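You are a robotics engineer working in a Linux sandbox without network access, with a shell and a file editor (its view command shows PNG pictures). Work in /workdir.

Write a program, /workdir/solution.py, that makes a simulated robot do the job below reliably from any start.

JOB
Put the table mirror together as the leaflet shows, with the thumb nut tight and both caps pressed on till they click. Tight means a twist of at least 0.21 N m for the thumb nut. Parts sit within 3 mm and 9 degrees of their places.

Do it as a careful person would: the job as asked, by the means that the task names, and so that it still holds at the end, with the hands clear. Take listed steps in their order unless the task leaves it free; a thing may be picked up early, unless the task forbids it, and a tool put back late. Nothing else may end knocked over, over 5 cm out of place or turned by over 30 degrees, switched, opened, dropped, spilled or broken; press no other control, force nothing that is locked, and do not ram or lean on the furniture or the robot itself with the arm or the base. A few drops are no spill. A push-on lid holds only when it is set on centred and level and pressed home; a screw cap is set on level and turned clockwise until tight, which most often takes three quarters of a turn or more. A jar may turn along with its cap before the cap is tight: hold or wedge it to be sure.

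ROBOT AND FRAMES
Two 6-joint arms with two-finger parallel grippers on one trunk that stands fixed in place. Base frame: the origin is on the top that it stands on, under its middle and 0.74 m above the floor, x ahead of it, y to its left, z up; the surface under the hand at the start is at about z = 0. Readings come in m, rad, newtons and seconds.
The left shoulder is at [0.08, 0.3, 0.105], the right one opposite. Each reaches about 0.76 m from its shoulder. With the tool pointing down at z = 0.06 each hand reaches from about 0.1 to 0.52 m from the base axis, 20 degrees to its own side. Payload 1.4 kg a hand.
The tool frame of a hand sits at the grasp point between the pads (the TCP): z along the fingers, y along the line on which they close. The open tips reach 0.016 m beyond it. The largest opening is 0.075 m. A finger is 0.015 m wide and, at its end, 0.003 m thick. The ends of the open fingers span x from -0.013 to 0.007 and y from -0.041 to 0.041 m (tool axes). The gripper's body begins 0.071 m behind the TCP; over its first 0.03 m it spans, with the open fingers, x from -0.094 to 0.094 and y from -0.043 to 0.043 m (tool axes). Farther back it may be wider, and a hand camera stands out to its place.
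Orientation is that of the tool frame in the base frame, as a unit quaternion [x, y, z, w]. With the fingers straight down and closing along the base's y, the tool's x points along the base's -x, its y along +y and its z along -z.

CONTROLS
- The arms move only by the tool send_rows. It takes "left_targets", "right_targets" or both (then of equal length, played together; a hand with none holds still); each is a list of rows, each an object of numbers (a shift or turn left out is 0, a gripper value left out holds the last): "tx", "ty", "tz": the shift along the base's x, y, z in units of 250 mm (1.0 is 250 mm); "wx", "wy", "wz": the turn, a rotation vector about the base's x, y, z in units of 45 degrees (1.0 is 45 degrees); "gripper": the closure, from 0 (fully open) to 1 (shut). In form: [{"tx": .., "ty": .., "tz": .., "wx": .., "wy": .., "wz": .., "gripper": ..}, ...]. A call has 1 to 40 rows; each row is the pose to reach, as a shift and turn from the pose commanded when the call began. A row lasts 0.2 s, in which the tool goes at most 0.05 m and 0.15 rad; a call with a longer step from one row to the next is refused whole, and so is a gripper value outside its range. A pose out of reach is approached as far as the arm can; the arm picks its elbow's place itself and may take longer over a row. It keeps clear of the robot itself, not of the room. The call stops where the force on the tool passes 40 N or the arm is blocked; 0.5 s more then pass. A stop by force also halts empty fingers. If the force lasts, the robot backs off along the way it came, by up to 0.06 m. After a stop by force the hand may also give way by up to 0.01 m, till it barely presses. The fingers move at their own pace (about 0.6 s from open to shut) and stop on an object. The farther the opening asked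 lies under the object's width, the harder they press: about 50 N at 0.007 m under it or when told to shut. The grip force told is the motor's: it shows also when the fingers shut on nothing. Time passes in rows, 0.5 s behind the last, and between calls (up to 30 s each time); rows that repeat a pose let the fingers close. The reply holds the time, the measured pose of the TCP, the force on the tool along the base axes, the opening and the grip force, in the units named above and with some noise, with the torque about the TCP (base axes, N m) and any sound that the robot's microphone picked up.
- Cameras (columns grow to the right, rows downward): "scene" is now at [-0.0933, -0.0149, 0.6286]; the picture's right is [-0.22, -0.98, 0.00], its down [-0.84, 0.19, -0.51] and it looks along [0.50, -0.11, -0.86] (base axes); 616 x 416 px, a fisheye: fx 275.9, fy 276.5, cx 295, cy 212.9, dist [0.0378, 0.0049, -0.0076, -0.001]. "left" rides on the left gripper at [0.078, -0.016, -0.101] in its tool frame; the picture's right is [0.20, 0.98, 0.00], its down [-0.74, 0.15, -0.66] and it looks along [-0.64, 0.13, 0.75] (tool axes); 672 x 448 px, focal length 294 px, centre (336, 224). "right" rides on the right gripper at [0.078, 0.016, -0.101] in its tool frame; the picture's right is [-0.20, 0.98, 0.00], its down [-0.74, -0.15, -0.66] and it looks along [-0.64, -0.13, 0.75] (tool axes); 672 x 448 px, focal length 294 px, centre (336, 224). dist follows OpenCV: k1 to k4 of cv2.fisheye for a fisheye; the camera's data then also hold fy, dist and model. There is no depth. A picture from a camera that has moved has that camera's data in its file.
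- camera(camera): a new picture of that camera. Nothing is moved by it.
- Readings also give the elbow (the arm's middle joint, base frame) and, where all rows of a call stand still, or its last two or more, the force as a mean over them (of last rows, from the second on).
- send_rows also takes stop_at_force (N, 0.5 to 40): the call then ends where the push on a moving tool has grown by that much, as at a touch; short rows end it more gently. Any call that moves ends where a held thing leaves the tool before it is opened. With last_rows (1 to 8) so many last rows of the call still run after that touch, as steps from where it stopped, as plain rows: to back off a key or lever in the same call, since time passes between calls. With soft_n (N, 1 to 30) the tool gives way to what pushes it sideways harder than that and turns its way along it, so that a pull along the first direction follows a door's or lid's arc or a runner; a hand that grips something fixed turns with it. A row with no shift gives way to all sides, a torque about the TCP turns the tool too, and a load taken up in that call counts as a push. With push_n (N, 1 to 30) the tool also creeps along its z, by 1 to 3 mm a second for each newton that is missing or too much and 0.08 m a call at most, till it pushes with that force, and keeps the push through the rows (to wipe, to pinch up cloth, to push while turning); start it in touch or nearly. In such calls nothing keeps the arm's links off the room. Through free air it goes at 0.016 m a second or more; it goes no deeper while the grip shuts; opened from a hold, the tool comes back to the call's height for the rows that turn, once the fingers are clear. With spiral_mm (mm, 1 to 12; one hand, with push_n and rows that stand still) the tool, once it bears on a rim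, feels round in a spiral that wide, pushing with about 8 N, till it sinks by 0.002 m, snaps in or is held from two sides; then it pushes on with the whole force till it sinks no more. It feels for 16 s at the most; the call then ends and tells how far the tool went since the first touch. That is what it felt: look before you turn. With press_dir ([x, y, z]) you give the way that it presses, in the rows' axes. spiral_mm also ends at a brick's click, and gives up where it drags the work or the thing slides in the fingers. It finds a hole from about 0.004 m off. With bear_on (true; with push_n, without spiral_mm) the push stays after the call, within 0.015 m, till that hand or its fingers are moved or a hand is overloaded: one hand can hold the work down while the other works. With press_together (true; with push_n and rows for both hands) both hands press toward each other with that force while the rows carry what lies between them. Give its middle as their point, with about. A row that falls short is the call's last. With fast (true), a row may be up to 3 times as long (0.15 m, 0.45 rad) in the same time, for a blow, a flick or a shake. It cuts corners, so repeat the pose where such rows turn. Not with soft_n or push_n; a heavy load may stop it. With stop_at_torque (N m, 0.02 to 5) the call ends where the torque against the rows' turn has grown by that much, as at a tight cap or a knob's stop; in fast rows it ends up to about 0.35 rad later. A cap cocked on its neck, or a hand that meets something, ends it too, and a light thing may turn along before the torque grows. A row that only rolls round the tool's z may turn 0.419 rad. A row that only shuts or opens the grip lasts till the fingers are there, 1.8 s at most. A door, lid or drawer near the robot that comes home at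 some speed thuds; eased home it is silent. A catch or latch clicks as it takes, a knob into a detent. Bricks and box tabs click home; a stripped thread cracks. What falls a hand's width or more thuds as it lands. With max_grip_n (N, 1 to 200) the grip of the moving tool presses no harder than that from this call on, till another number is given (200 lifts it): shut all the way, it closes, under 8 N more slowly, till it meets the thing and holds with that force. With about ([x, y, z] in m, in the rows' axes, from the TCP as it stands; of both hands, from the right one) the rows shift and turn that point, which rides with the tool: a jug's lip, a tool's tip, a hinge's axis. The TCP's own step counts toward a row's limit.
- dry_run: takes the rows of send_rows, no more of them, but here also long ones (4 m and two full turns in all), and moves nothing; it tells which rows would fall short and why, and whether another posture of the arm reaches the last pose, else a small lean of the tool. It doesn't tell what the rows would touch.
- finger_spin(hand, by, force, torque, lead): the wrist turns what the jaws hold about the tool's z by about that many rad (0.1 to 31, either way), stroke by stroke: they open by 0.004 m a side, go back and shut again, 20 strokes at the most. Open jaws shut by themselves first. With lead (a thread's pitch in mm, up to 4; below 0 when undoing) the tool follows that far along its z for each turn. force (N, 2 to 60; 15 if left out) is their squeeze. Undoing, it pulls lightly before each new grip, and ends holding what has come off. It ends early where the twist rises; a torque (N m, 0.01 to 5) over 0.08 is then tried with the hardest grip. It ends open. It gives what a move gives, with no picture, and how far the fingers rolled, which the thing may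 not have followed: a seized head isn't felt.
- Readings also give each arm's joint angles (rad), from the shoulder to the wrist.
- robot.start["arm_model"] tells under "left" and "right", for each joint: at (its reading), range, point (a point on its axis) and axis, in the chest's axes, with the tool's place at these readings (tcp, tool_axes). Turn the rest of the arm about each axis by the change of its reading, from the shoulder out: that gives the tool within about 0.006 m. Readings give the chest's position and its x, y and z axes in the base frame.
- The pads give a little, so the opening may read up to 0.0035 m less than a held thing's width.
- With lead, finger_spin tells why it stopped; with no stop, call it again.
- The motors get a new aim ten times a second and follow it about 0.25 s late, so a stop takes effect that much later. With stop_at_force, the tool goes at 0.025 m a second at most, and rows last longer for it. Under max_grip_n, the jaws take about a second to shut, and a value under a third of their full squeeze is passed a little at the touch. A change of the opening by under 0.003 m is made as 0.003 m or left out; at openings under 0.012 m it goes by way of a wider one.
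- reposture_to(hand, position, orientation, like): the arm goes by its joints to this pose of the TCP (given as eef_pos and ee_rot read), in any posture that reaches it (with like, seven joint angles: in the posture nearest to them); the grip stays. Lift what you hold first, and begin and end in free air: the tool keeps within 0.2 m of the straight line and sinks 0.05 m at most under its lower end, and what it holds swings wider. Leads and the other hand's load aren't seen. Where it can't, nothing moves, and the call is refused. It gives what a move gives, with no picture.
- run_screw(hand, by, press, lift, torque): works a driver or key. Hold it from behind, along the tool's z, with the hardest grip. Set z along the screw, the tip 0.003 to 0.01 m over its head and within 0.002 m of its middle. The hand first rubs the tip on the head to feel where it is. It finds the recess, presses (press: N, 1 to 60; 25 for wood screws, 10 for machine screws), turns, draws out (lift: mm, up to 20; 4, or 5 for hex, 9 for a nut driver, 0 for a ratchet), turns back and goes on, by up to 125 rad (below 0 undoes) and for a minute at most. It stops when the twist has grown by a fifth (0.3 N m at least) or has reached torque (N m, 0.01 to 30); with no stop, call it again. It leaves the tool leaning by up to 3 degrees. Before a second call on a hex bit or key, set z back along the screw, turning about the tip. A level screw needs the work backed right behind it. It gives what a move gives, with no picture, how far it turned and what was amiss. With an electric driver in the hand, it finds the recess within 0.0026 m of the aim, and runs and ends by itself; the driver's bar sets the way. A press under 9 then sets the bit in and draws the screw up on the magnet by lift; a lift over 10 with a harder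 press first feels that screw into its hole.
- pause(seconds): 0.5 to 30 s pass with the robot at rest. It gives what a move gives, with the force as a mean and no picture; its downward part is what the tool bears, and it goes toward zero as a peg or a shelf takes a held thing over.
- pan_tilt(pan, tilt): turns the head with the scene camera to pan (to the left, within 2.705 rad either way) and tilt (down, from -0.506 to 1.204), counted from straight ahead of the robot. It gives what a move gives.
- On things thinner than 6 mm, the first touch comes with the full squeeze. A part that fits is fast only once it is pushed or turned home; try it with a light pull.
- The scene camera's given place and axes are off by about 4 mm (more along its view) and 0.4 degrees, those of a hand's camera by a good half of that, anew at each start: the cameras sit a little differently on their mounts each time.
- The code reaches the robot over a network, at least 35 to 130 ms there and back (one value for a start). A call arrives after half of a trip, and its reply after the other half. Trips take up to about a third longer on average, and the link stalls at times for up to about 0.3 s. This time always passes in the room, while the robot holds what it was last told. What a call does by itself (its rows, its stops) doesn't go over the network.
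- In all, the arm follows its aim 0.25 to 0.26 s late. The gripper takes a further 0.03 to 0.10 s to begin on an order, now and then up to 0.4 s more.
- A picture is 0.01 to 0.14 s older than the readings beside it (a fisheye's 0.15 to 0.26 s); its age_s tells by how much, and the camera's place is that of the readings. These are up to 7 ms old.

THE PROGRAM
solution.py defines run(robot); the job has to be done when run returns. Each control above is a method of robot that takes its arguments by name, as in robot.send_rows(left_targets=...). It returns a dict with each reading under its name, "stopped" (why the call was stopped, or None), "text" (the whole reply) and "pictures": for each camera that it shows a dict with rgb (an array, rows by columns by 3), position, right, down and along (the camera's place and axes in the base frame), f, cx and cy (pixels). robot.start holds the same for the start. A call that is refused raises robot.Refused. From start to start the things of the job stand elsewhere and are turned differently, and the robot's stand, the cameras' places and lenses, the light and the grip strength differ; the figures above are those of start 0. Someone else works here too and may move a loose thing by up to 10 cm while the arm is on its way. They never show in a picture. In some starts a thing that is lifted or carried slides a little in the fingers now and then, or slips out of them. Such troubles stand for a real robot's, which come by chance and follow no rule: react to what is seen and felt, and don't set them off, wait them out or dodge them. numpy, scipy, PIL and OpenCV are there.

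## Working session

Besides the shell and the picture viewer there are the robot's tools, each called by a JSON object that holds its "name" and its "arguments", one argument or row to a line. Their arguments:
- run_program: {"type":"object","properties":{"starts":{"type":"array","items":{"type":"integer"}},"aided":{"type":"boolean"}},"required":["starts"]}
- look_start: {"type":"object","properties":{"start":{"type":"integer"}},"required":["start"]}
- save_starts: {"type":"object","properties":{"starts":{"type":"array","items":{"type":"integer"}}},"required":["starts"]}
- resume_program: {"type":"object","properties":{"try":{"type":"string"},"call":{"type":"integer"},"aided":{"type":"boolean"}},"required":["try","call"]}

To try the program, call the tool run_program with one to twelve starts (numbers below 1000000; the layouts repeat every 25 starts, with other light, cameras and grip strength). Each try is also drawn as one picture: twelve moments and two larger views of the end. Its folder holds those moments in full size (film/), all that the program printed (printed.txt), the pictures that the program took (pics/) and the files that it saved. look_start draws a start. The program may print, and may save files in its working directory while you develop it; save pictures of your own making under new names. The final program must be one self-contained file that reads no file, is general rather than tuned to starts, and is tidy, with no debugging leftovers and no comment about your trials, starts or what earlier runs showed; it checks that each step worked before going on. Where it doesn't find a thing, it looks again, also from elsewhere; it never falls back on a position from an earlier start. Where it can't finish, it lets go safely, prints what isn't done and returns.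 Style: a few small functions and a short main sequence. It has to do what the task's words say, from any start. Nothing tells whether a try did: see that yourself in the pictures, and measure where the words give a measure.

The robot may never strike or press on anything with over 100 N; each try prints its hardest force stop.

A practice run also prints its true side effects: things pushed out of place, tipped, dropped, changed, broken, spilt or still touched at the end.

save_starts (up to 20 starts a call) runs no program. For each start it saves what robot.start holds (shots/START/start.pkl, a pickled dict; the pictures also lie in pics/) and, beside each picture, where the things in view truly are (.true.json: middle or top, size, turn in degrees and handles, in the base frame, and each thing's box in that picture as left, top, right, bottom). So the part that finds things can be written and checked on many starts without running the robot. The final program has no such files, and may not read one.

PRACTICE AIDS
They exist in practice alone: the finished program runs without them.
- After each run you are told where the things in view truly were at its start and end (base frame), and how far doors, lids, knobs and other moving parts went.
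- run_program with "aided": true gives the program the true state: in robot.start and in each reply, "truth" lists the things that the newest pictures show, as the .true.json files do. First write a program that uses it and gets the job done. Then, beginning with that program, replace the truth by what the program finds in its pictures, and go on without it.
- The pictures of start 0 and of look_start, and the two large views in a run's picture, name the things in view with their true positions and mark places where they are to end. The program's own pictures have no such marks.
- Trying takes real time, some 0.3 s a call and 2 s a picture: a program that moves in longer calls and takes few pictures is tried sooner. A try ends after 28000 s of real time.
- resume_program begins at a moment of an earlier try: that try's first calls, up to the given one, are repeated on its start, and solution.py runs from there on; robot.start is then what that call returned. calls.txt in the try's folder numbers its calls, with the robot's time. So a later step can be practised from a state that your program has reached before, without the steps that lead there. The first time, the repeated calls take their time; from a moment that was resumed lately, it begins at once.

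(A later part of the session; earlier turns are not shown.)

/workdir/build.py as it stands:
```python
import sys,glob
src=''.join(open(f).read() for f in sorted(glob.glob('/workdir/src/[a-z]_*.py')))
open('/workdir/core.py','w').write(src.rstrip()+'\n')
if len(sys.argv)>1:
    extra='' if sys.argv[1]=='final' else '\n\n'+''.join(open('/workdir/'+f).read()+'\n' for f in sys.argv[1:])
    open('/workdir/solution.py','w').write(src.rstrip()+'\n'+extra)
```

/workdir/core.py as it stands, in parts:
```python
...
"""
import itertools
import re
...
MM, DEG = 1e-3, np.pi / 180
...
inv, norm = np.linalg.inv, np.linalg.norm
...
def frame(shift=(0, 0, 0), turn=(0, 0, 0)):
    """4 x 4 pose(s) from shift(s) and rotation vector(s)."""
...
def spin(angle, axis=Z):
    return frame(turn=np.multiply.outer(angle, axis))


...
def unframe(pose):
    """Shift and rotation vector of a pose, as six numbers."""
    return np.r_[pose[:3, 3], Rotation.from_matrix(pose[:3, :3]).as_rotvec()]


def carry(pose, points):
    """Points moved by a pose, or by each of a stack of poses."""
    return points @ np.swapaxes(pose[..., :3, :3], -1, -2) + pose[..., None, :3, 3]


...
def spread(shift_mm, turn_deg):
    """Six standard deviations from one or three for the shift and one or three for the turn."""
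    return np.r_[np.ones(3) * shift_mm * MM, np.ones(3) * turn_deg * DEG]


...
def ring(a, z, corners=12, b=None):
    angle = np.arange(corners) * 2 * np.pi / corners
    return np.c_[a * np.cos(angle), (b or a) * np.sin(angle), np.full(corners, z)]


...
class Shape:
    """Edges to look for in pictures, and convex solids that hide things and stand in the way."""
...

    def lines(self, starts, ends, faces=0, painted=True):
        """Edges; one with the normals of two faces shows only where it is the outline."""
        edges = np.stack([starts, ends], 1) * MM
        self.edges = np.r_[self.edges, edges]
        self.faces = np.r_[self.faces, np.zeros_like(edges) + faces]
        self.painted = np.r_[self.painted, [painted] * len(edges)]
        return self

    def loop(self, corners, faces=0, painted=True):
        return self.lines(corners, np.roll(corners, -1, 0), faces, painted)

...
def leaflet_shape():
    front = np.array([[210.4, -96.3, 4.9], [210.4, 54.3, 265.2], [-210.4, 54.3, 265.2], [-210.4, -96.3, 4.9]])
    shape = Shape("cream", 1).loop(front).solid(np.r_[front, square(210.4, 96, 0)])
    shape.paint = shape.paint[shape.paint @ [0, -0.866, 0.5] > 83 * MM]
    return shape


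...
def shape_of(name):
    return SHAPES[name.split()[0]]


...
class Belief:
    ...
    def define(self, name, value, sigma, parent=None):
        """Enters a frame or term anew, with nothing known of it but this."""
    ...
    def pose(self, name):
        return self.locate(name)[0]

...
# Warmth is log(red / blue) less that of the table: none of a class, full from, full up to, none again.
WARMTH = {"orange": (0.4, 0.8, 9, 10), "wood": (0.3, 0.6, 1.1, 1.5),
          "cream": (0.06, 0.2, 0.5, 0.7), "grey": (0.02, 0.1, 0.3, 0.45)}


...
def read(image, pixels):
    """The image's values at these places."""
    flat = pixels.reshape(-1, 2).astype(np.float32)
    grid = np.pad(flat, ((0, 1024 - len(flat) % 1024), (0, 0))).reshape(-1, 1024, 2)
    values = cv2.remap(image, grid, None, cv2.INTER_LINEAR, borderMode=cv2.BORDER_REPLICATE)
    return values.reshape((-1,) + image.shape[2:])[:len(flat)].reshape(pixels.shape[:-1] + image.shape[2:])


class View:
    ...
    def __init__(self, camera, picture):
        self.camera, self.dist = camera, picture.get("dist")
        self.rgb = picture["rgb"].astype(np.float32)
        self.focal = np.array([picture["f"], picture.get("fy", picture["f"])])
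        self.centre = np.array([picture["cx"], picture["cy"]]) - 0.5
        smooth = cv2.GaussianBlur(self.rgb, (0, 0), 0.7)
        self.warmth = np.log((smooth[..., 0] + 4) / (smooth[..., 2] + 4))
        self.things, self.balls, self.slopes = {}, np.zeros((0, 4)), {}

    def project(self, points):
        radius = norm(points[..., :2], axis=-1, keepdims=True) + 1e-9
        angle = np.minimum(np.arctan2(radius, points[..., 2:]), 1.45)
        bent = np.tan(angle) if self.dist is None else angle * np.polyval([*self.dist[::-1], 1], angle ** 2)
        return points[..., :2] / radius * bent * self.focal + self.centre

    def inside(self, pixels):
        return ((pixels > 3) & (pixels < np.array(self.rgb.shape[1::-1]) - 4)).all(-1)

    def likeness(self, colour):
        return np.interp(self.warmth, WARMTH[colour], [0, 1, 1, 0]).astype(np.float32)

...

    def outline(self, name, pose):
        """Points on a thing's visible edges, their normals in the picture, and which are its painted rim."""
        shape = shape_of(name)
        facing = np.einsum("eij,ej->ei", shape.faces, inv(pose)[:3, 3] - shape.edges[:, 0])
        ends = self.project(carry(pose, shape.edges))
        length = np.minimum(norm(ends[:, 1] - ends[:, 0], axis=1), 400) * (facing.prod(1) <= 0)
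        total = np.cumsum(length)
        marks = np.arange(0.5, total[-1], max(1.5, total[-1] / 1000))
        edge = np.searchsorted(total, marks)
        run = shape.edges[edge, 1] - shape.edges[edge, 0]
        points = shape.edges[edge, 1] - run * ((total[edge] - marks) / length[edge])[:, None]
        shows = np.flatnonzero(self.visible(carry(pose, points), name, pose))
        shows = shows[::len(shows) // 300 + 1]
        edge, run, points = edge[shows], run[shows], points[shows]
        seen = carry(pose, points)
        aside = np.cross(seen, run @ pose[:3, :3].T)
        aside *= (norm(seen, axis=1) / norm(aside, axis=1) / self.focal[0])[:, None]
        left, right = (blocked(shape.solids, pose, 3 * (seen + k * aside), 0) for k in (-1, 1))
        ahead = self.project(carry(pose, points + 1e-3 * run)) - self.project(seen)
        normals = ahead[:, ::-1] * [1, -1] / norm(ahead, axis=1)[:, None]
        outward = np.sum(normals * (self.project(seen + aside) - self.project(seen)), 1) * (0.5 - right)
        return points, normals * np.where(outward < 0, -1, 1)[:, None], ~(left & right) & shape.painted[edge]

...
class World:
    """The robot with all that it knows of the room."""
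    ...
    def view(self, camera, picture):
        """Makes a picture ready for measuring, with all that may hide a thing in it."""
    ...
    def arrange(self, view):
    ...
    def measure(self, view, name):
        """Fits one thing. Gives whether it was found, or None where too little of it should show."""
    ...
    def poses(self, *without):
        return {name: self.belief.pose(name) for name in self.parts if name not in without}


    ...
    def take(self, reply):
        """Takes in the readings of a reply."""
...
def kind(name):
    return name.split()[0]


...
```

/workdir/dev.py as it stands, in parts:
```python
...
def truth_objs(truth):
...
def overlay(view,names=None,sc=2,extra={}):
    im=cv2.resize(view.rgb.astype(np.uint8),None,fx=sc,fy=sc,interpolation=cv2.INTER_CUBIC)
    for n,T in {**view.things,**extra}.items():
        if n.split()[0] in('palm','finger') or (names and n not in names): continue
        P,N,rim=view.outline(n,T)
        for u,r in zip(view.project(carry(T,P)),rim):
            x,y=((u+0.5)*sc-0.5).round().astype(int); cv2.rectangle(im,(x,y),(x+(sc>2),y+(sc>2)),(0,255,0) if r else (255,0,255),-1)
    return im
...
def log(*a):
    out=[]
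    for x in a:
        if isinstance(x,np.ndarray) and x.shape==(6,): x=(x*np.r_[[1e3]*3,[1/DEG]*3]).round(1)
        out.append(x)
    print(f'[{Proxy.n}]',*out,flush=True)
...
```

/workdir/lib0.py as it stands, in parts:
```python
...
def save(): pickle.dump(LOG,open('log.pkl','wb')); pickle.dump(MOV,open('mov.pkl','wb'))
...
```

View /tmp/a.png

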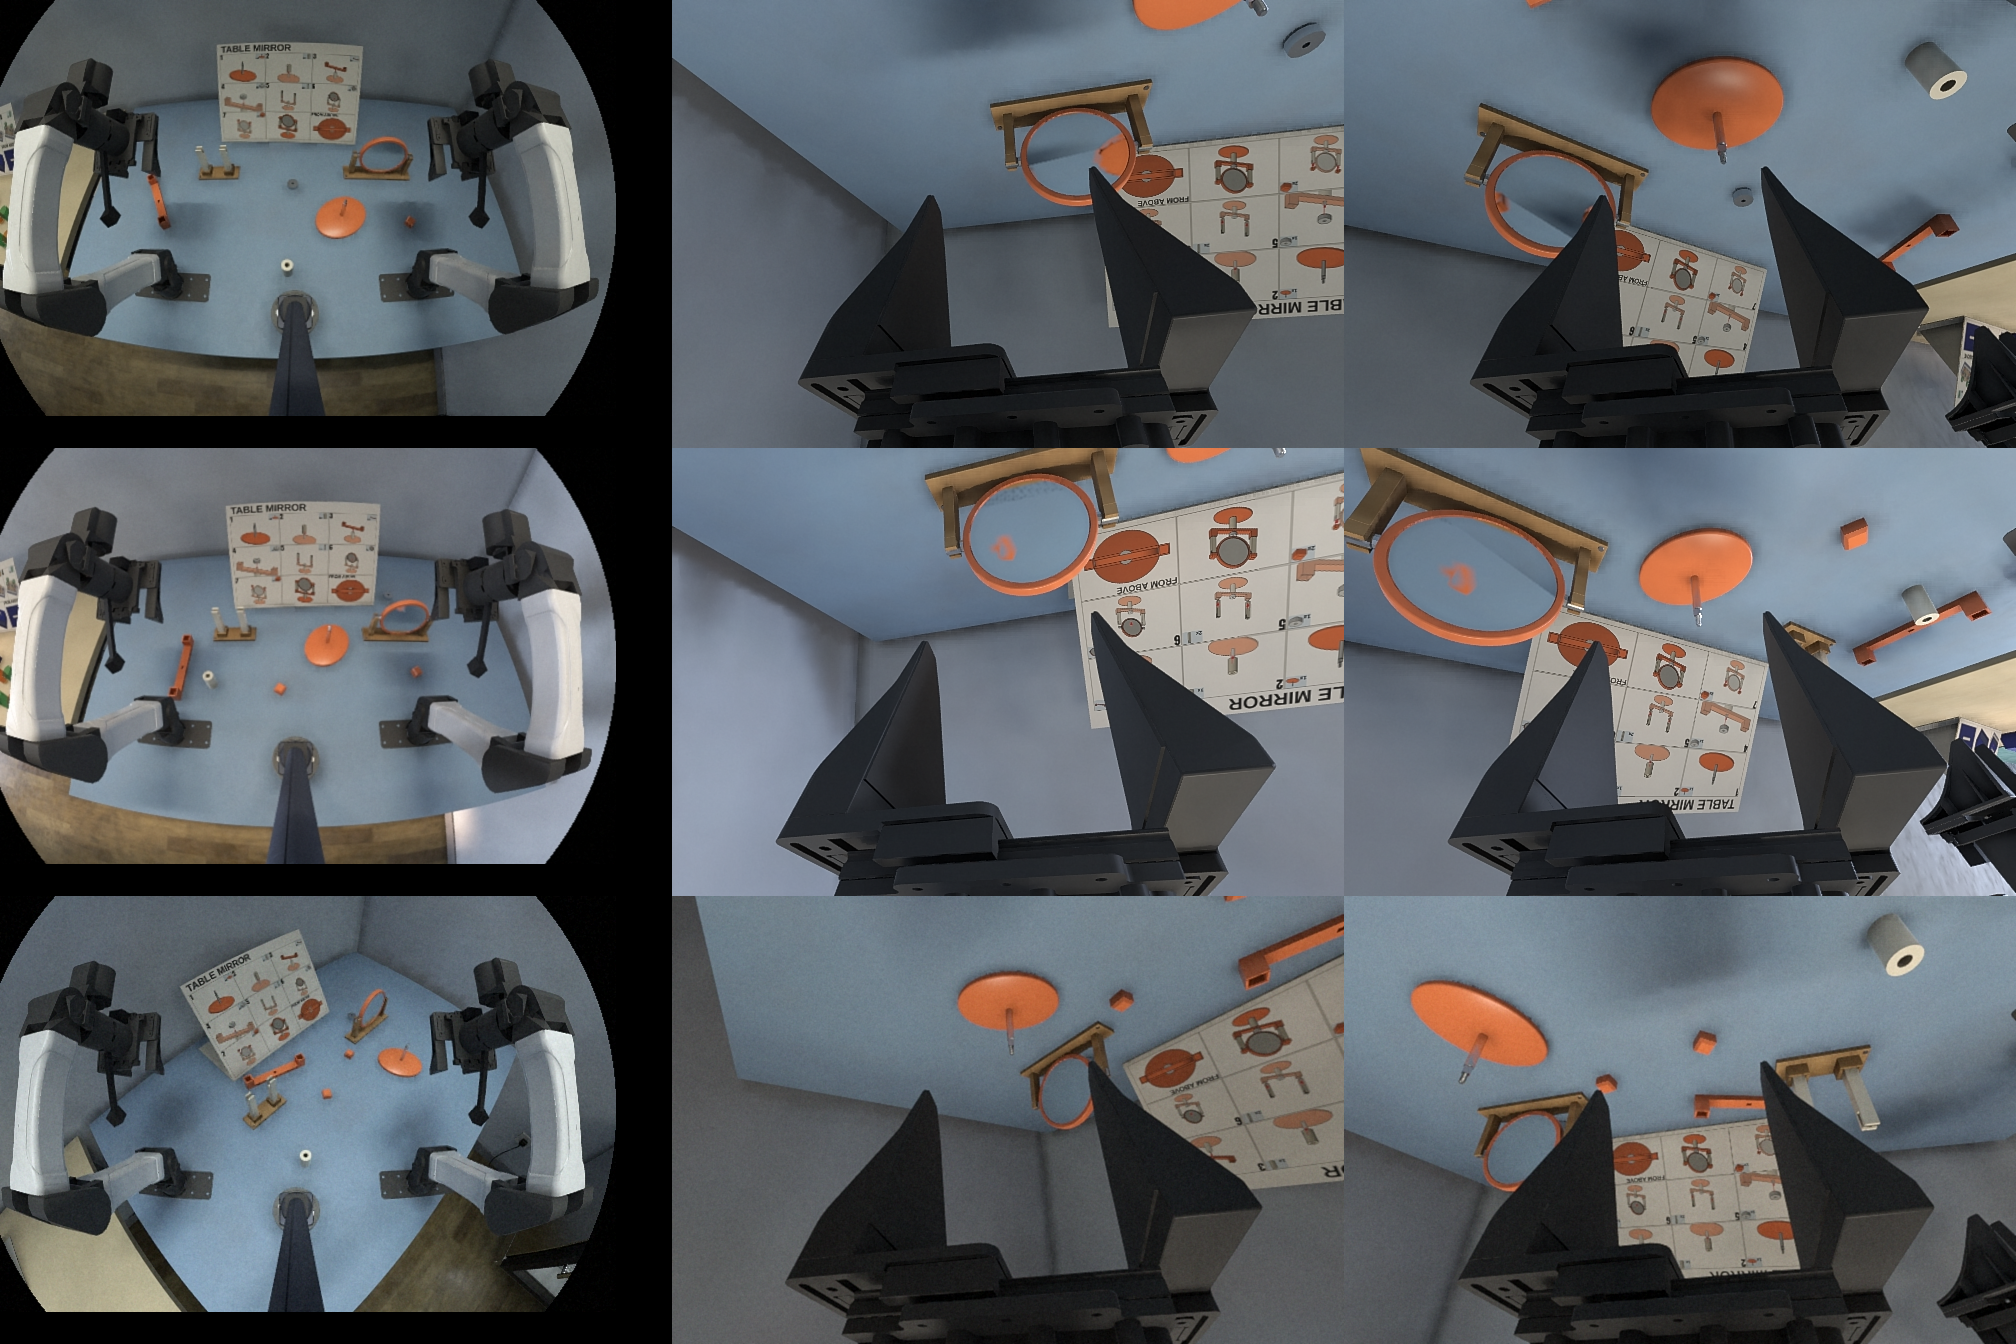

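```bash
cd /workdir; python - <<'E'
import re
p='src/e_vision.py'; s=open(p).read()
s=s.replace('''WARMTH = {"orange": (0.4, 0.8, 9, 10), "wood": (0.3, 0.6, 1.1, 1.5),
          "cream": (0.06, 0.2, 0.5, 0.7), "grey": (0.02, 0.1, 0.3, 0.45)}
''','''WARMTH = {"orange": (0.4, 0.8, 9, 10), "wood": (0.3, 0.6, 1.1, 1.5), "cream": (0.06, 0.2, 0.5, 0.7),
          "paper": (0.16, 0.26, 1.5, 2), "grey": (0.02, 0.1, 0.3, 0.45), "metal": (-0.2, -0.1, 0.25, 0.4),
          "table": (-0.25, -0.15, 0.08, 0.18)}
COMPASS = ring(1, 0)[:, :2]
BALL = np.vstack([ring(np.cos(angle), np.sin(angle)) for angle in np.linspace(-1.2, 1.2, 5)])
''')
s=s.replace('''    def outline(self, name, pose):''','''    def cover(self):
        """Where the robot and the known things fill the picture."""
        cover = np.pad(np.zeros_like(self.warmth)[1:-1, 1:-1], 1, constant_values=1)
        hulls = [carry(pose, corners) for name, pose in self.things.items() for _, corners in shape_of(name).solids]
        hulls = [(hull[::len(hull) // 12 + 1, None] + hull).reshape(-1, 3) / 2 if len(hull) < 20 else hull for hull in hulls]
        for points in hulls + [ball[:3] + ball[3] * BALL for ball in self.balls]:
            if points[:, 2].max() > 0.02:
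                cv2.fillConvexPoly(cover, cv2.convexHull(np.int32(self.project(points[points[:, 2] > 0.02]).round())), 1)
        return cover

    def rate(self, name, poses, cover):
        """How much the picture looks like a thing in each of these poses: its colour, set off from the table."""
        shape, scores = shape_of(name), np.zeros(len(poses))
        like = self.likeness({"grey": "metal"}.get(shape.colour, shape.colour))
        inner = like * (1 - cover) + 0.3 * cover
        outer = np.maximum(self.likeness("table"), 0.5 * (1 - like)) * (1 - cover) + 0.6 * cover
        paint = shape.paint[np.random.default_rng(0).integers(len(shape.paint), size=60)]
        live = np.flatnonzero(poses[:, 2, 3] > 0.05)
        for count in (3, 10, 60):
            scores[live] = read(inner, self.project(carry(poses[live], paint[:count]))).mean(1)
            live = live[scores[live] > 0.4]
        pixels = self.project(carry(poses[live], shape.hull))
        rim = np.take_along_axis(pixels, np.argmax(pixels @ COMPASS.T, 1)[..., None], 1)
        step = COMPASS * np.maximum(2.5, 4 * MM * self.focal[0] / norm(poses[live, :3, 3], axis=1))[:, None, None]
        ratio = (read(self.smooth, rim - step) + 8) / (read(self.smooth, rim + step) + 8)
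        contrast = np.clip(abs(np.log(ratio)).max(-1) / 0.12, 0, 1)
        rating = np.zeros(len(poses))
        rating[live] = scores[live] * (read(outer, rim + step) * np.maximum(contrast, 0.5 * read(cover, rim))).mean(1)
        return rating

    def outline(self, name, pose):''')
s=s.replace('''        smooth = cv2.GaussianBlur(self.rgb, (0, 0), 0.7)
        self.warmth = np.log((smooth[..., 0] + 4) / (smooth[..., 2] + 4))''','''        self.smooth = cv2.GaussianBlur(self.rgb, (0, 0), 0.7)
        self.warmth = np.log((self.smooth[..., 0] + 4) / (self.smooth[..., 2] + 4))''')
open(p,'w').write(s)
p='src/b_shapes.py'; s=open(p).read()
s=s.replace('''    def lines(self, starts''','''    @functools.cached_property
    def hull(self):
        corners = self.paint[ConvexHull(self.paint.round(4), qhull_options="QJ").vertices]
        return corners[::len(corners) // 60 + 1]

    def lines(self, starts''')
s=s.replace('Shape("cream", 1).loop(front)','Shape("paper", 1).loop(front)')
open(p,'w').write(s)
p='src/a_frames.py'; s=open(p).read()
s=s.replace('import itertools','import functools\nimport itertools')
open(p,'w').write(s)
E
python build.py
cat > t_det.py <<'E'
import sys,json,gzip,glob
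from core import *
exec(open('dev.py').read())
KITS={"holder":{"post 1":frame([0.033,0,0.008]),"post 2":frame([-0.033,0,0.008])},"rack":{"mirror":frame([0,0,0.08])}}
def places(name):
    sh=shape_of(name); radius=norm(sh.paint[:,:2],axis=1).max(); step=max(4*MM,radius/12)
    n=1 if sh.symmetry==12 else int(2*np.pi/sh.symmetry*radius/step/1.5)+1
    g=np.mgrid[-0.1:0.8:step,-0.6:0.6:step,0:1].reshape(3,-1).T
    return (frame(g)[:,None]@spin(np.arange(n)*2*np.pi/sh.symmetry/n)).reshape(-1,4,4)
PL={n:places(n) for n in ('leaflet','foot','crossbar','rack','holder','column','cap','nut')}
print({n:(len(p),len(shape_of(n).hull)) for n,p in PL.items()})
for s in eval(sys.argv[1]):
    d=pickle.load(gzip.open(glob.glob(f'runs/*_start{s}/survey.pkl')[0]))
    class R: start=d['start']
    th={}
    for t in d['start']['truth']+sum([x['truth'] or [] for x in d['shots']],[]): th[t['name'],round(t['centre'][0]*50),round(t['centre'][1]*50)]=t
    TO=truth_objs(list({(k[0],k[1]//1 if 'cap' in k[0] else 0,k[2] if 'post' in k[0] else 0):v for k,v in th.items()}.values()))
    w=World(R); b=w.belief; x=d['shots'][0]; w.take(x['last']); v=w.view('scene',x['pic']); o=[]; t0=time.time()
    for n in ('leaflet','foot','crossbar','rack','holder','column','cap 1','cap 2','nut'):
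        P=PL[kind(n)]; back=inv(b.pose(v.camera)); cover=v.cover()
        r=v.rate(n,back@P,cover); live=np.flatnonzero(r>0.1)
        if n in KITS:
            r[live]+=sum(v.rate(m,back@P[live]@T,cover) for m,T in KITS[n].items())/len(KITS[n]); r/=2
        k=r.argmax(); T=P[k]; far=norm(P[:,:2,3]-T[:2,3],axis=1)>0.04
        ds=[(norm((T-G)[:2,3]),G) for m,G in TO.items() if kind(m)==kind(n)]; e,G=min(ds,key=lambda x:x[0]) if ds else (9,T)
        b.define(n,T,spread([6,6,0.1],[0.1,0.1,{12:10,4:20}.get(shape_of(n).symmetry,5)])); w.parts.append(n); w.last=(0,0)
        for m,M in KITS.get(n,{}).items(): b.define(m,M,spread(0.5,1),n); w.parts.append(m)
        w.arrange(v); ok=w.measure(v,n); sy=360/shape_of(n).symmetry; dy=(unframe(inv(G)@b.pose(n))[5]/DEG+sy/2)%sy-sy/2
        o.append(f"{'!!' if e>0.025 else ''}{n[:3]} {r[k]:.2f}/{r[far].max():.2f} f{w.last[0]:.1f} {norm((b.pose(n)-G)[:2,3])*1e3:.0f},{dy:.0f}")
    print(s,f'{time.time()-t0:.0f}s','|'.join(o))
    cv2.imwrite(f'/tmp/det{s}.png',overlay(v)[...,::-1])
E
timeout 500 python t_det.py "[1,2,3,4,6,7,8,9,10,11,12,13]"
```

```text
{'leaflet': (151011, 39), 'foot': (798304, 60), 'crossbar': (481676, 45), 'rack': (388596, 46), 'holder': (993044, 42), 'column': (67500, 44), 'cap': (337500, 35), 'nut': (67500, 47)}
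1 6s lea 0.67/0.65 f1.0 8,-0|foo 0.75/0.38 f0.9 8,6|cro 0.72/0.72 f0.7 6,1|rac 0.44/0.34 f0.8 4,-0|hol 0.56/0.24 f0.9 4,-1|col 0.94/0.59 f0.9 4,-5|cap 0.73/0.68 f0.8 5,-1|cap 0.68/0.46 f0.7 4,6|nut 0.99/0.81 f0.8 4,-1
2 6s lea 0.58/0.57 f1.0 5,-0|foo 0.78/0.35 f0.9 4,0|cro 0.72/0.68 f0.7 2,0|rac 0.44/0.33 f0.8 5,0|hol 0.68/0.31 f0.9 3,0|col 0.90/0.60 f0.9 2,-7|cap 0.66/0.63 f0.7 7,23|cap 0.63/0.46 f0.9 3,-0|nut 1.00/0.80 f0.9 3,-6
3 5s !!lea 0.60/0.57 f0.2 84,-168|foo 0.75/0.33 f0.9 6,-0|!!cro 0.69/0.67 f0.5 460,69|rac 0.29/0.26 f0.4 15,17|hol 0.59/0.32 f0.8 6,-0|col 0.91/0.60 f0.8 6,-5|cap 0.68/0.64 f0.6 6,-4|cap 0.64/0.62 f0.7 10,10|!!nut 0.70/0.69 f0.0 543,8
4 4s !!lea 0.61/0.56 f0.2 39,-142|foo 0.73/0.33 f0.8 10,-2|cro 0.76/0.66 f0.8 10,0|rac 0.51/0.27 f0.8 8,0|hol 0.69/0.33 f0.8 10,-0|col 0.96/0.58 f0.9 8,-12|cap 0.68/0.63 f0.7 10,20|cap 0.63/0.35 f0.7 12,-25|nut 1.00/0.71 f0.8 7,9
6 6s lea 0.65/0.56 f1.0 15,0|foo 0.84/0.35 f0.8 16,-5|cro 0.73/0.66 f0.7 15,-0|rac 0.45/0.32 f0.8 14,-0|hol 0.67/0.28 f0.9 14,0|col 0.94/0.69 f0.9 14,-12|cap 0.69/0.68 f0.8 16,8|cap 0.68/0.41 f0.7 15,42|nut 0.88/0.83 f0.7 15,14
7 5s !!lea 0.56/0.55 f0.8 61,-1|!!foo 0.78/0.39 f1.0 40,-5|!!cro 0.76/0.64 f0.8 35,-0|!!rac 0.35/0.28 f0.8 36,0|!!hol 0.67/0.28 f0.8 39,1|!!col 0.90/0.61 f0.7 33,-4|!!cap 0.69/0.68 f0.7 32,1|!!cap 0.67/0.28 f0.8 34,2|!!nut 1.00/0.73 f0.6 27,14
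8 5s !!lea 0.63/0.61 f0.5 203,173|foo 0.49/0.29 f1.0 7,-3|cro 0.71/0.64 f0.7 10,-0|rac 0.34/0.25 f0.8 19,-1|!!hol 0.22/0.20 f0.2 524,-69|col 0.83/0.58 f0.9 12,15|cap 0.68/0.00 f0.7 14,-8|!!cap 0.00/0.00 f0.0 562,7|nut 1.00/0.83 f0.6 13,13
9 5s !!lea 0.59/0.58 f0.3 180,-169|foo 0.87/0.31 f1.0 3,-5|cro 0.63/0.42 f0.8 5,1|rac 0.24/0.22 f0.7 1,2|hol 0.53/0.33 f0.9 4,1|col 0.85/0.58 f0.8 2,9|cap 0.69/0.24 f0.6 1,24|!!cap 0.24/0.24 f0.6 742,42|!!nut 0.89/0.84 f0.4 538,-11
10 5s lea 0.65/0.62 f1.0 10,0|foo 0.82/0.34 f0.9 9,-3|cro 0.75/0.62 f0.6 11,1|rac 0.44/0.27 f0.8 8,1|hol 0.61/0.11 f0.8 6,0|col 0.87/0.59 f0.8 6,9|cap 0.62/0.62 f0.6 7,30|cap 0.62/0.00 f0.7 7,12|nut 0.94/0.93 f0.4 21,-5
11 4s !!lea 0.62/0.54 f0.3 54,-147|foo 0.81/0.35 f1.0 10,-5|cro 0.67/0.65 f0.6 12,-3|rac 0.48/0.26 f0.7 13,-0|hol 0.40/0.25 f0.9 10,0|col 0.92/0.59 f0.7 10,-6|cap 0.68/0.28 f0.8 12,-1|!!cap 0.28/0.22 f0.6 361,-15|nut 1.00/0.76 f1.0 12,-10
12 6s !!lea 0.61/0.60 f0.3 140,-174|foo 0.82/0.33 f1.0 3,1|!!cro 0.65/0.53 f0.5 353,20|!!rac 0.34/0.32 f0.3 93,24|hol 0.36/0.32 f0.9 6,-1|col 0.92/0.66 f0.8 3,-14|cap 0.65/0.49 f0.7 3,-7|!!cap 0.50/0.47 f0.3 348,-36|!!nut 0.82/0.81 f0.3 785,9
13 6s !!lea 0.65/0.59 f0.3 148,-172|foo 0.51/0.34 f0.8 6,-7|cro 0.69/0.67 f0.8 5,0|rac 0.44/0.36 f0.8 9,0|!!hol 0.33/0.31 f0.3 308,-24|col 0.91/0.59 f0.7 7,8|cap 0.70/0.56 f0.6 8,-30|!!cap 0.56/0.44 f0.7 502,28|nut 1.00/0.83 f0.9 9,-4
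```

```bash
cd /workdir; python - <<'E'
from PIL import Image
im=Image.new('RGB',(2000,1400))
for k,s in enumerate((12,13,7,9)): im.paste(Image.open(f'/tmp/det{s}.png').crop((100,30,1100,730)),(1000*(k%2),700*(k//2)))
im.save('/tmp/a.png')
E
```

```text
(no output)
```

View /tmp/a.png

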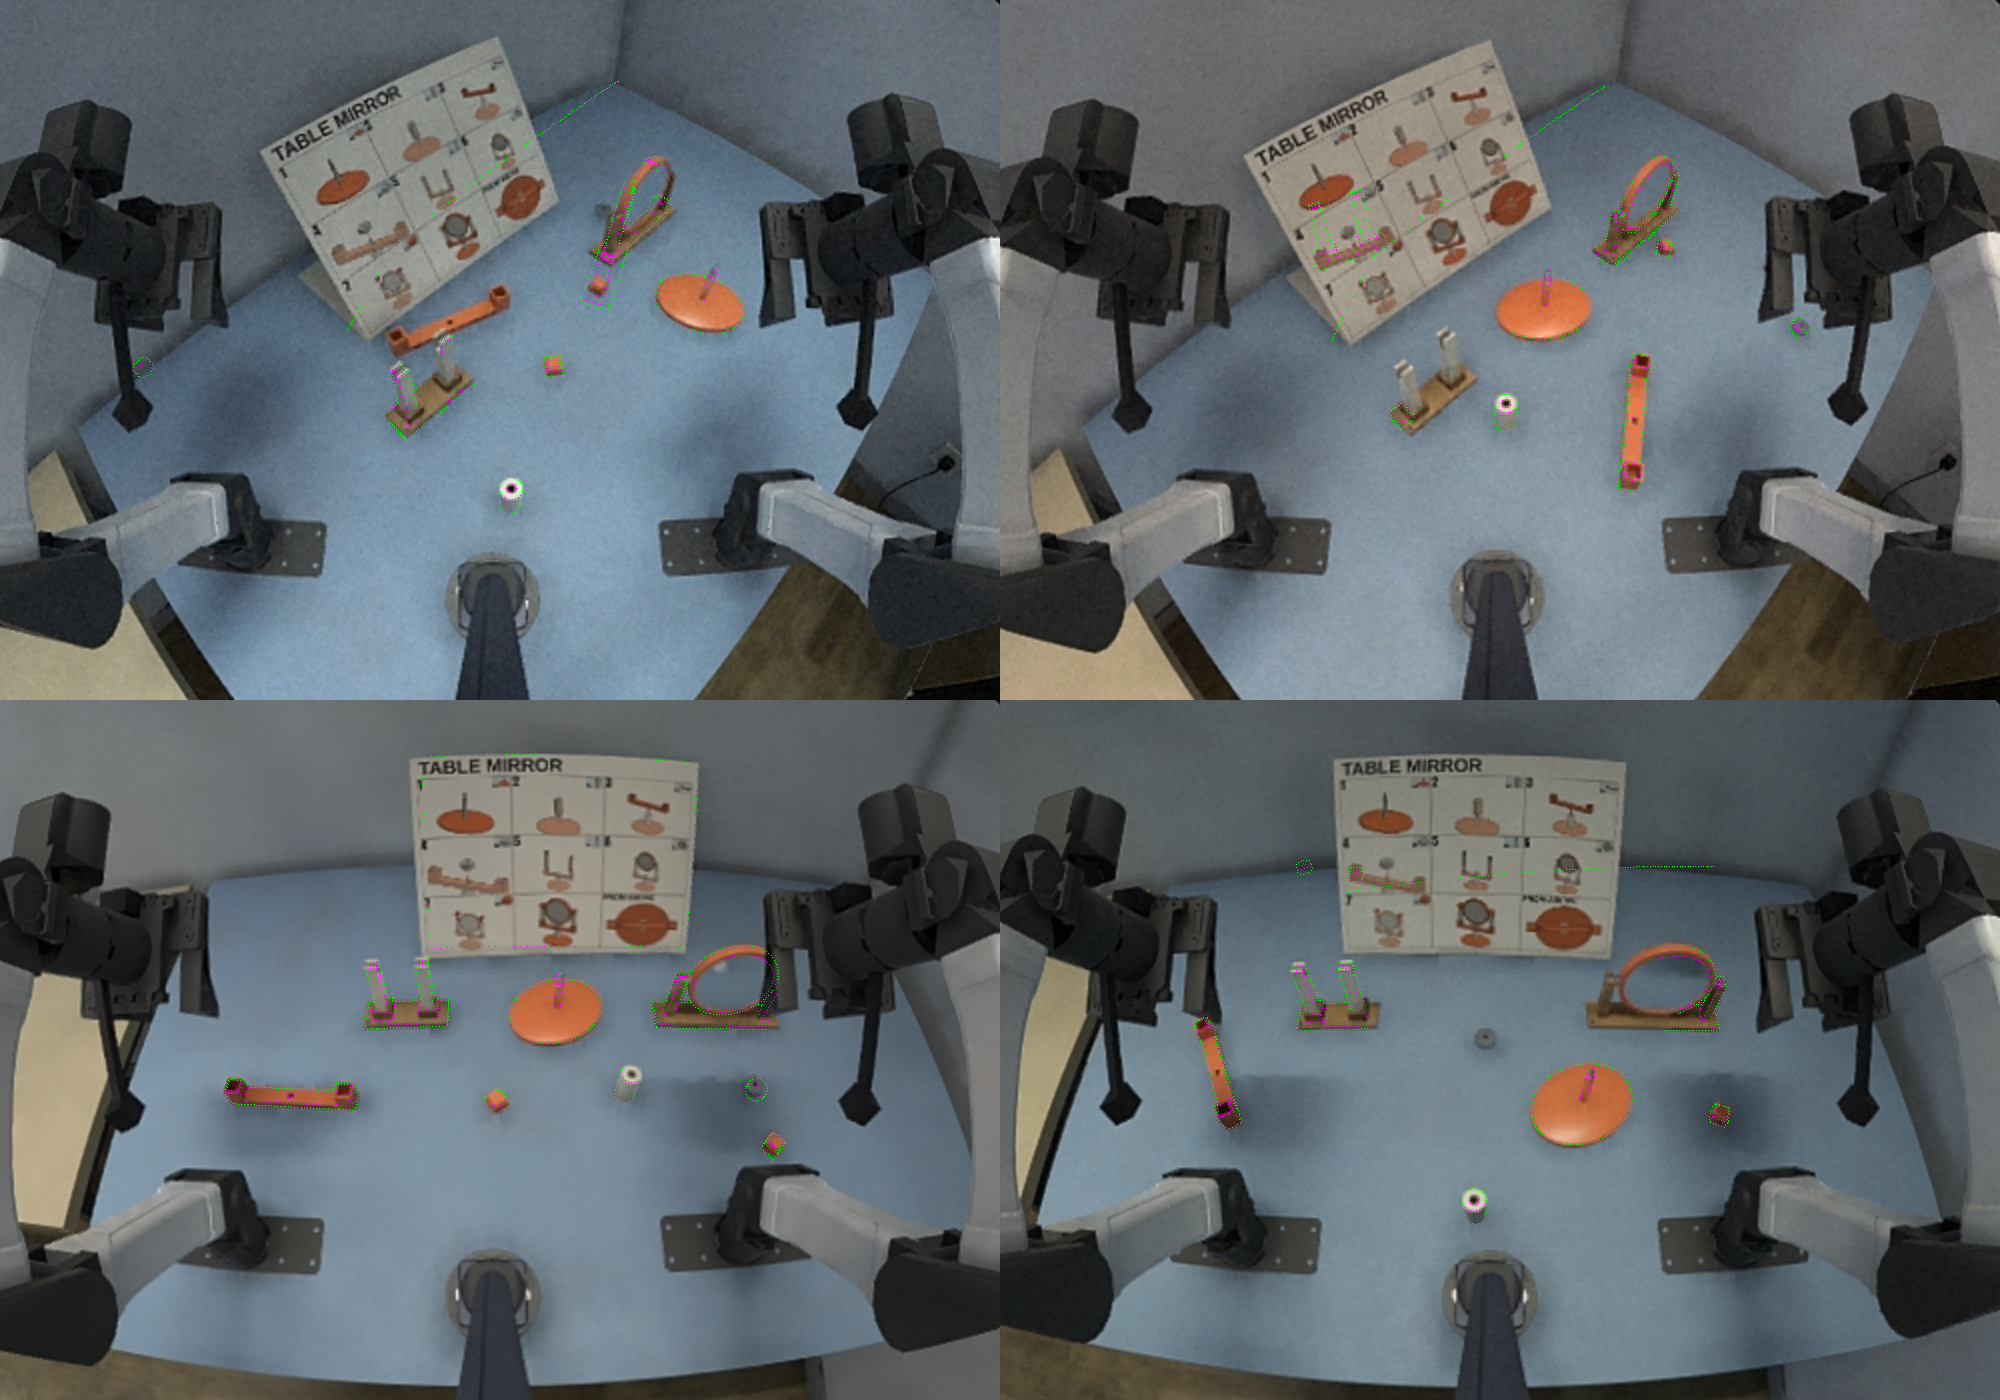

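```bash
cd /workdir; python - <<'E'
import gzip,pickle,numpy as np
np.set_printoptions(precision=4,suppress=True,linewidth=170)
for s in (1,2,3,4,6,7,8,9,10,11,12,13):
    d=pickle.load(gzip.open(f'runs/022_start{s}/survey.pkl')); p=d['shots'][0]['pic']
    print(s,np.array(p['position']),np.array(p['right']),np.array(p['along']),p['f'],p['fy'],p['cx'],p['cy'],d['shots'][0]['last']['head pan, tilt'])
E
```

```text
1 [-0.0928  0.0001  0.6273] [ 0.0019 -1.      0.    ] [ 0.4982  0.001  -0.8671] 275.9 276.5 295.0 212.9 [0.002, 1.049]
2 [-0.0931 -0.0001  0.6272] [-0.0016 -1.      0.    ] [ 0.4963 -0.0008 -0.8682] 275.9 276.5 295.0 212.9 [-0.002, 1.051]
3 [-0.093  -0.0001  0.6272] [-0.0008 -1.      0.    ] [ 0.4965 -0.0004 -0.868 ] 275.9 276.5 295.0 212.9 [0.0, 1.051]
4 [-0.0928 -0.0001  0.6274] [-0.001 -1.     0.   ] [ 0.4984 -0.0005 -0.8669] 275.9 276.5 295.0 212.9 [-0.002, 1.049]
6 [-0.0929  0.0001  0.6274] [ 0.0011 -1.      0.    ] [ 0.4985  0.0005 -0.8669] 275.9 276.5 295.0 212.9 [0.002, 1.049]
7 [-0.0928 -0.0001  0.6273] [-0.0013 -1.      0.    ] [ 0.4985 -0.0007 -0.8669] 275.9 276.5 295.0 212.9 [-0.002, 1.049]
8 [-0.093  -0.0001  0.6273] [-0.0014 -1.      0.    ] [ 0.4967 -0.0007 -0.8679] 275.9 276.5 295.0 212.9 [-0.002, 1.051]
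9 [-0.093  -0.0001  0.6272] [-0.0007 -1.      0.    ] [ 0.4963 -0.0003 -0.8682] 275.9 276.5 295.0 212.9 [0.0, 1.051]
10 [-0.093  -0.      0.6273] [-0.0008 -1.      0.    ] [ 0.4976 -0.0004 -0.8674] 275.9 276.5 295.0 212.9 [0.0, 1.051]
11 [-0.093  -0.0001  0.6272] [-0.0013 -1.      0.    ] [ 0.4964 -0.0006 -0.8681] 275.9 276.5 295.0 212.9 [-0.002, 1.051]
12 [-0.0929 -0.0001  0.6274] [-0.0014 -1.      0.    ] [ 0.4983 -0.0007 -0.867 ] 275.9 276.5 295.0 212.9 [-0.002, 1.049]
13 [-0.0918  0.0001  0.6255] [ 0.0007 -1.      0.    ] [ 0.4984  0.0004 -0.8669] 275.9 276.5 295.0 212.9 [0.0, 1.049]
```

```bash
cd /workdir; python - <<'E'
p='src/e_vision.py'; s=open(p).read()
a=s.index('    def rate(self'); b=s.index('    def outline(self')
s=s[:a]+'''    def rater(self, name):
        """Gives a function that tells how much the picture looks like a thing at a pose, shifted in many ways."""
        shape, cover = shape_of(name), self.cover()
        like = self.likeness({"grey": "metal"}.get(shape.colour, shape.colour))
        inner = like * (1 - cover) + 0.3 * cover
        outer = np.maximum(self.likeness("table"), 0.6 * (1 - like))
        paint = shape.paint[np.random.default_rng(0).integers(len(shape.paint), size=60)]

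        def rate(pose, shifts):
            rating, live = np.zeros(len(shifts)), np.arange(len(shifts))
            for count in (3, 10, 60):
                pixels = self.project(shifts[live, None] + carry(pose, paint[:count]))
                filled = read(inner, pixels).mean(1)
                live, pixels, filled = (values[filled > 0.4] for values in (live, pixels, filled))
            colour = np.median(read(self.smooth, pixels), axis=1, keepdims=True)
            pixels = self.project(shifts[live, None] + carry(pose, shape.hull))
            gap = np.maximum(2.5, 4 * MM * self.focal[0] / norm(shifts[live] + pose[:3, 3], axis=1))
            rim = np.take_along_axis(pixels, np.argmax(pixels @ COMPASS.T, 1)[..., None], 1) + COMPASS * gap[:, None, None]
            contrast = np.clip(abs(np.log((colour + 8) / (read(self.smooth, rim) + 8))).max(-1) / 0.12, 0, 1)
            apart = np.where(read(cover, rim) > 0.5, 0.7, read(outer, rim) * contrast)
            rating[live] = filled * apart.mean(1) * np.sort(apart)[:, :4].mean(1) ** 0.3
            return rating

        return rate

'''+s[b:]
open(p,'w').write(s)
E
python build.py
cat > t_det.py <<'E'
import sys,json,gzip,glob
from core import *
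exec(open('dev.py').read())
KITS={"holder":{"post 1":frame([0.033,0,0.008]),"post 2":frame([-0.033,0,0.008])},"rack":{"mirror":frame([0,0,0.08])}}
def candidates(w,view,name):
    shape,back=shape_of(name),inv(w.belief.pose(view.camera))
    radius=norm(shape.paint[:,:2],axis=1).max(); step=max(4*MM,radius/14)
    count=int(2*np.pi/shape.symmetry*radius/step/1.5)+1 if shape.symmetry<12 else 1
    grid=np.mgrid[-0.1:0.8:step,-0.6:0.6:step,0:1].reshape(3,-1).T
    grid=grid[view.inside(view.project(carry(back,grid)))&(carry(back,grid)[:,2]>0.03)]
    if 'leaflet' in w.parts: grid=grid[carry(inv(w.belief.pose('leaflet')),grid)[:,1]<0.08]
    kit=KITS.get(name,{}); raters={n:view.rater(n) for n in (name,*kit)}; found=[]
    for turn in spin(np.arange(count)*2*np.pi/shape.symmetry/count):
        places=grid[grid@turn[:3,1]>0.2] if name=='leaflet' else grid
        if not len(places): continue
        shifts=places@back[:3,:3].T; r=raters[name](back@turn,shifts); live=r>0.1
        if kit: r[live]=(r[live]+np.mean([raters[n](back@turn@T,shifts[live]) for n,T in kit.items()],0)); r/=2
        found+=[(r[k],frame(places[k])@turn) for k in np.argsort(-r)[:60] if r[k]>0.1]
    found.sort(key=lambda f:-f[0]); out=[]
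    while found and len(out)<4:
        r,T=found[0]; found=[f for f in found if norm((f[1]-T)[:3,3])>3*step]
        doubt=np.diag(spread([step/MM,step/MM,0.1],[0.1,0.1,min(step/radius/DEG,10)])**2)
        fit=view.fit(name,back@T,doubt,back@T)
        out.append((r,fit[0] if fit else 0,inv(back)@fit[1] if fit else T,step))
    return out
for s in eval(sys.argv[1]):
    d=pickle.load(gzip.open(glob.glob(f'runs/*_start{s}/survey.pkl')[0]))
    class R: start=d['start']
    th={}
    for t in d['start']['truth']+sum([x['truth'] or [] for x in d['shots']],[]): th[t['name'],round(t['centre'][0]*50),round(t['centre'][1]*50)]=t
    TO=truth_objs(list({(k[0],k[1]//1 if 'cap' in k[0] else 0,k[2] if 'post' in k[0] else 0):v for k,v in th.items()}.values()))
    w=World(R); b=w.belief; x=d['shots'][0]; w.take(x['last']); v=w.view('scene',x['pic']); o=[]; t0=time.time()
    for n in ('leaflet','foot','rack','holder','crossbar','column','cap 1','cap 2','nut'):
        C=candidates(w,v,n); G=[G for m,G in TO.items() if kind(m)==kind(n) and not any(norm((b.pose(p)-G)[:3,3])<0.02 for p in w.parts if kind(p)==kind(n))]
        err=lambda T:min([norm((T-g)[:2,3]) for g in G]+[9])
        good=[c for c in C if err(c[2])<0.03]; bad=[c for c in C if err(c[2])>0.05]; f=lambda L:'%2.0f,%2.0f'%tuple(np.array(max(L,key=lambda c:c[0]+c[1])[:2])*99) if L else '-----'
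        o.append(f"{n[:3]} {f(good)}/{f(bad)}")
        if good:
            T=max(good,key=lambda c:c[0]+c[1])[2]; o[-1]+=f' {err(T)*1e3:2.0f}'
            b.define(n,T,spread([10,10,0.1],[0.1,0.1,{12:10,4:20}.get(shape_of(n).symmetry,5)])); w.parts.append(n)
            for m,M in KITS.get(n,{}).items(): b.define(m,M,spread(0.5,1),n); w.parts.append(m)
            w.arrange(v)
    print(f'{s:2d} {time.time()-t0:.0f}s','|'.join(o))
    cv2.imwrite(f'/tmp/det{s}.png',overlay(v)[...,::-1])
E
timeout 500 python t_det.py "[1,2,3,4,6,7,8,9,10,11,12,13]"
```

```text
 1 7s lea 62,97/58,14  8|foo 74,95/-----  8|rac 35,56/32,28  7|hol 58,73/28,40  5|cro 73,74/52,17  7|col 93,84/41,31  5|cap 68,74/-----  6|cap 65,65/30,59  4|nut 84,80/74,46  5
 2 7s lea 58,76/52,24  9|foo 80,90/----- 12|rac 34,55/29,34 15|hol 63,72/27,34  8|cro 76,71/50,23  7|col 91,78/42,37  8|cap 64,67/----- 13|cap 62,68/34,50 10|nut 99,85/83,18 10
 3 6s lea 55,97/53,37  3|foo 69,92/-----  6|rac 32,58/33,25  4|hol 57,64/32,40  4|cro 59,56/43, 2  5|col 92,78/50,27  5|cap 66,64/-----  6|cap 66,58/27,35  7|nut 85,59/74,30  6
 4 6s lea 57,92/57,21  8|foo 73,77/-----  7|rac 41,65/-----  8|hol 64,70/33,37  7|cro 82,81/39,26  7|col 94,86/45,28  7|cap 57,74/-----  7|cap 64,60/21,11  7|nut 99,73/82, 5  8
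 6 8s lea 65,98/60,28 10|foo 73,86/----- 10|rac 33,58/29,27  6|hol 59,73/-----  8|cro 70,72/45, 8  9|col 89,86/69,60  7|cap 64,67/----- 10|cap 63,44/-----  7|nut 87,68/80,18  8
 7 9s lea -----/56,24|foo 74,94/----- 10|rac 34,59/33,14  8|hol 62,69/-----  6|cro 69,82/-----  4|col 90,76/44,19  8|cap 62,73/-----  7|cap 56,72/----- 10|nut 99,61/----- 11
 8 6s lea 61,19/55,17 14|foo 68,82/-----  7|rac 32,56/32,20 13|hol 60,76/-----  7|cro 64,63/-----  5|col 81,83/58,42  7|cap 67,71/-----  8|cap 66,65/-----  8|nut 99,57/85,73  8
 9 7s lea 66,97/67,18  4|foo 77,98/-----  3|rac 43,68/29, 9  0|hol 64,74/-----  2|cro 54,83/-----  4|col 83,82/44,32  1|cap 66,66/-----  1|cap -----/-----|nut 99,89/90,18  2
10 6s lea 71,97/68,16  6|foo 76,92/-----  6|rac 35,67/33,17  3|hol 60,71/-----  6|cro 69,61/-----  5|col 88,81/46,19  5|cap 58,65/-----  6|cap 60,39/-----  5|nut -----/77,32
11 7s lea 65,58/48, 9 13|foo 67,96/----- 12|rac 42,66/32,16  8|hol 62,72/----- 10|cro 66,61/35,24  9|col 92,73/41,25 11|cap 62,72/----- 10|cap 62,72/----- 12|nut 99,95/84,12 11
12 12s lea -----/61,23|foo 78,96/-----  5|rac 32,56/37,29 10|hol 59,78/-----  6|cro 63,69/51,20  6|col 92,78/44,25  4|cap 63,71/32,49  6|cap 64,68/30,64  4|nut 88,87/85,25  8
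13 7s lea 55,20/56,21 14|foo 81,49/-----  6|rac 34,54/33,21  8|hol 62,70/-----  8|cro 73,81/53,15  5|col 87,75/39,37  7|cap 70,63/31,51  4|cap -----/31,51|nut 99,87/79,29  2
```

```bash
cd /workdir; python - <<'E'
p='src/e_vision.py'; s=open(p).read()
a=s.index('            rim = np.take_along'); b=s.index('            return rating')
s=s[:a]+'''            rim = np.take_along_axis(pixels, np.argmax(pixels @ COMPASS.T, 1)[..., None], 1) + COMPASS * gap[:, None, None]
            sides = np.roll(rim, -1, 1) - rim
            rim, length = rim[:, :, None] + sides[:, :, None] * [[0.15], [0.5], [0.85]], norm(sides, axis=-1)
            contrast = np.clip(abs(np.log((colour + 8) / (read(self.smooth, rim) + 8))).max(-1) / 0.12, 0, 1)
            apart = np.where(read(cover, rim) > 0.5, 0.6, read(outer, rim) * contrast).mean(-1)
            rating[live] = filled * ((apart * length).sum(1) / length.sum(1)) ** 2
'''+s[b:]
s=s.replace("colour = np.median(read(self.smooth, pixels), axis=1, keepdims=True)","colour = np.median(read(self.smooth, pixels), axis=1)[:, None, None]")
s=s.replace("0.6 * (1 - like))","0.8 * (1 - like))")
open(p,'w').write(s)
p='t_det.py'; s=open(p).read()
s=s.replace('''        out.append((r,fit[0] if fit else 0,inv(back)@fit[1] if fit else T,step))''','''        share=fit[0] if fit else 0
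        out.append((r,share,inv(back)@fit[1] if fit else T,step))''')
s=s.replace('''        fit=view.fit(name,back@T,doubt,back@T)''','''        things=view.things; view.things={**things,**{n:back@T@M for n,M in kit.items()}}
        fit=view.fit(name,back@T,doubt,back@T); view.things=things''')
s=s.replace('''        if good:''','''        if n=='nut' and bad: o[-1]+=str(max(bad,key=lambda c:c[0]+c[1])[2][:2,3])
        if good:''')
open(p,'w').write(s)
E
python build.py; timeout 500 python t_det.py "[1,2,3,4,6,7,8,9,10,11,12,13]"
```

```text
 1 7s lea 39,97/44,21  8|foo 56,94/-----  8|rac 34,73/-----  7|hol 58,88/26,32  5|cro 76,74/-----  7|col 90,84/43,23  5|cap 64,74/-----  6|cap 61,65/20,14  4|nut 78,80/70,45[ 0.01 -0.31]  5
 2 6s lea 40,76/35,29  9|foo 69,90/----- 12|rac 36,80/----- 14|hol 61,84/29,18  8|cro 81,71/-----  7|col 86,78/33,40  8|cap 60,67/----- 13|cap 56,68/33,50 10|nut 98,85/75,70[0.2  0.53] 10
 3 6s lea 33,96/33,16  2|foo 59,93/-----  6|rac 32,82/40,36  4|hol 56,81/28,40  4|cro 69,55/-----  5|col 83,78/50,27  5|cap 63,64/-----  6|cap 63,58/18,26  7|nut 88,44/70,17[ 0.01 -0.29] 14
 4 6s lea 37,92/33,13  8|foo 62,76/37,18  7|rac 39,74/24,15  8|hol 66,80/35,41  7|cro 82,81/-----  7|col 89,86/43,22  7|cap 56,79/-----  7|cap 62,60/15,20  7|nut 97,71/82, 4[ 0.29 -0.29]  8
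 6 7s lea 40,98/37,29  9|foo 66,88/----- 10|rac 39,74/29,30  8|hol 63,85/-----  8|cro 78,72/-----  9|col 80,86/68,60  7|cap 64,81/----- 10|cap 59,29/33,61  8|nut 87,68/68,45[0.52 0.27]  8
 7 6s lea 36,49/30,19 11|foo 66,94/----- 10|rac 26,80/22,12 10|hol 65,81/-----  6|cro 80,83/-----  4|col 90,76/28,33  8|cap 60,73/-----  7|cap 54,65/14,31 10|nut 96,58/82,25[ 0.28 -0.3 ] 11
 8 6s lea 61,80/37,11 11|foo 58,81/35,23  7|rac 25,79/25,18 12|hol 62,83/-----  7|cro 70,62/-----  5|col 78,83/38,22  7|cap 60,78/-----  8|cap 61,71/-----  8|nut 97,53/80,73[ 0.22 -0.56]  8
 9 7s lea 38,97/36,11  4|foo 64,98/37,27  3|rac 39,80/27,58  1|hol 62,85/-----  2|cro 62,83/-----  4|col 76,84/44,32  1|cap 66,69/-----  1|cap -----/-----|nut 99,89/84, 5[ 0.28 -0.32]  2
10 7s lea 50,97/40,13  6|foo 63,87/36,16  6|rac 36,83/24, 0  6|hol 63,82/-----  6|cro 73,61/-----  5|col 87,81/41,19  5|cap 56,67/-----  5|cap 38,60/-----  7|nut 68,31/69,13[-0.09 -0.48]  7
11 6s lea 34,56/34,12 13|foo 57,97/----- 11|rac 38,80/25, 9 10|hol 66,84/31,18 10|cro 68,61/-----  9|col 92,73/39,26 11|cap 62,72/----- 10|cap 60,72/----- 12|nut 99,95/82,18[ 0.29 -0.35] 11
12 10s lea 40,42/36,29 11|foo 72,96/-----  5|rac 37,75/32,21  9|hol 60,91/-----  6|cro 70,69/40,28  6|col 89,78/34,36  4|cap 60,71/-----  5|cap 58,72/32,64  4|nut 80,87/76,19[0.01 0.29]  8
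13 10s lea 40,20/41,20 14|foo 72,53/-----  6|rac 39,79/32,50  7|hol 61,83/-----  9|cro 57,81/39,52  5|col 75,75/33,34  7|cap 65,63/31,51  4|cap -----/31,51|nut 99,87/78,29[0.01 0.27]  2
```

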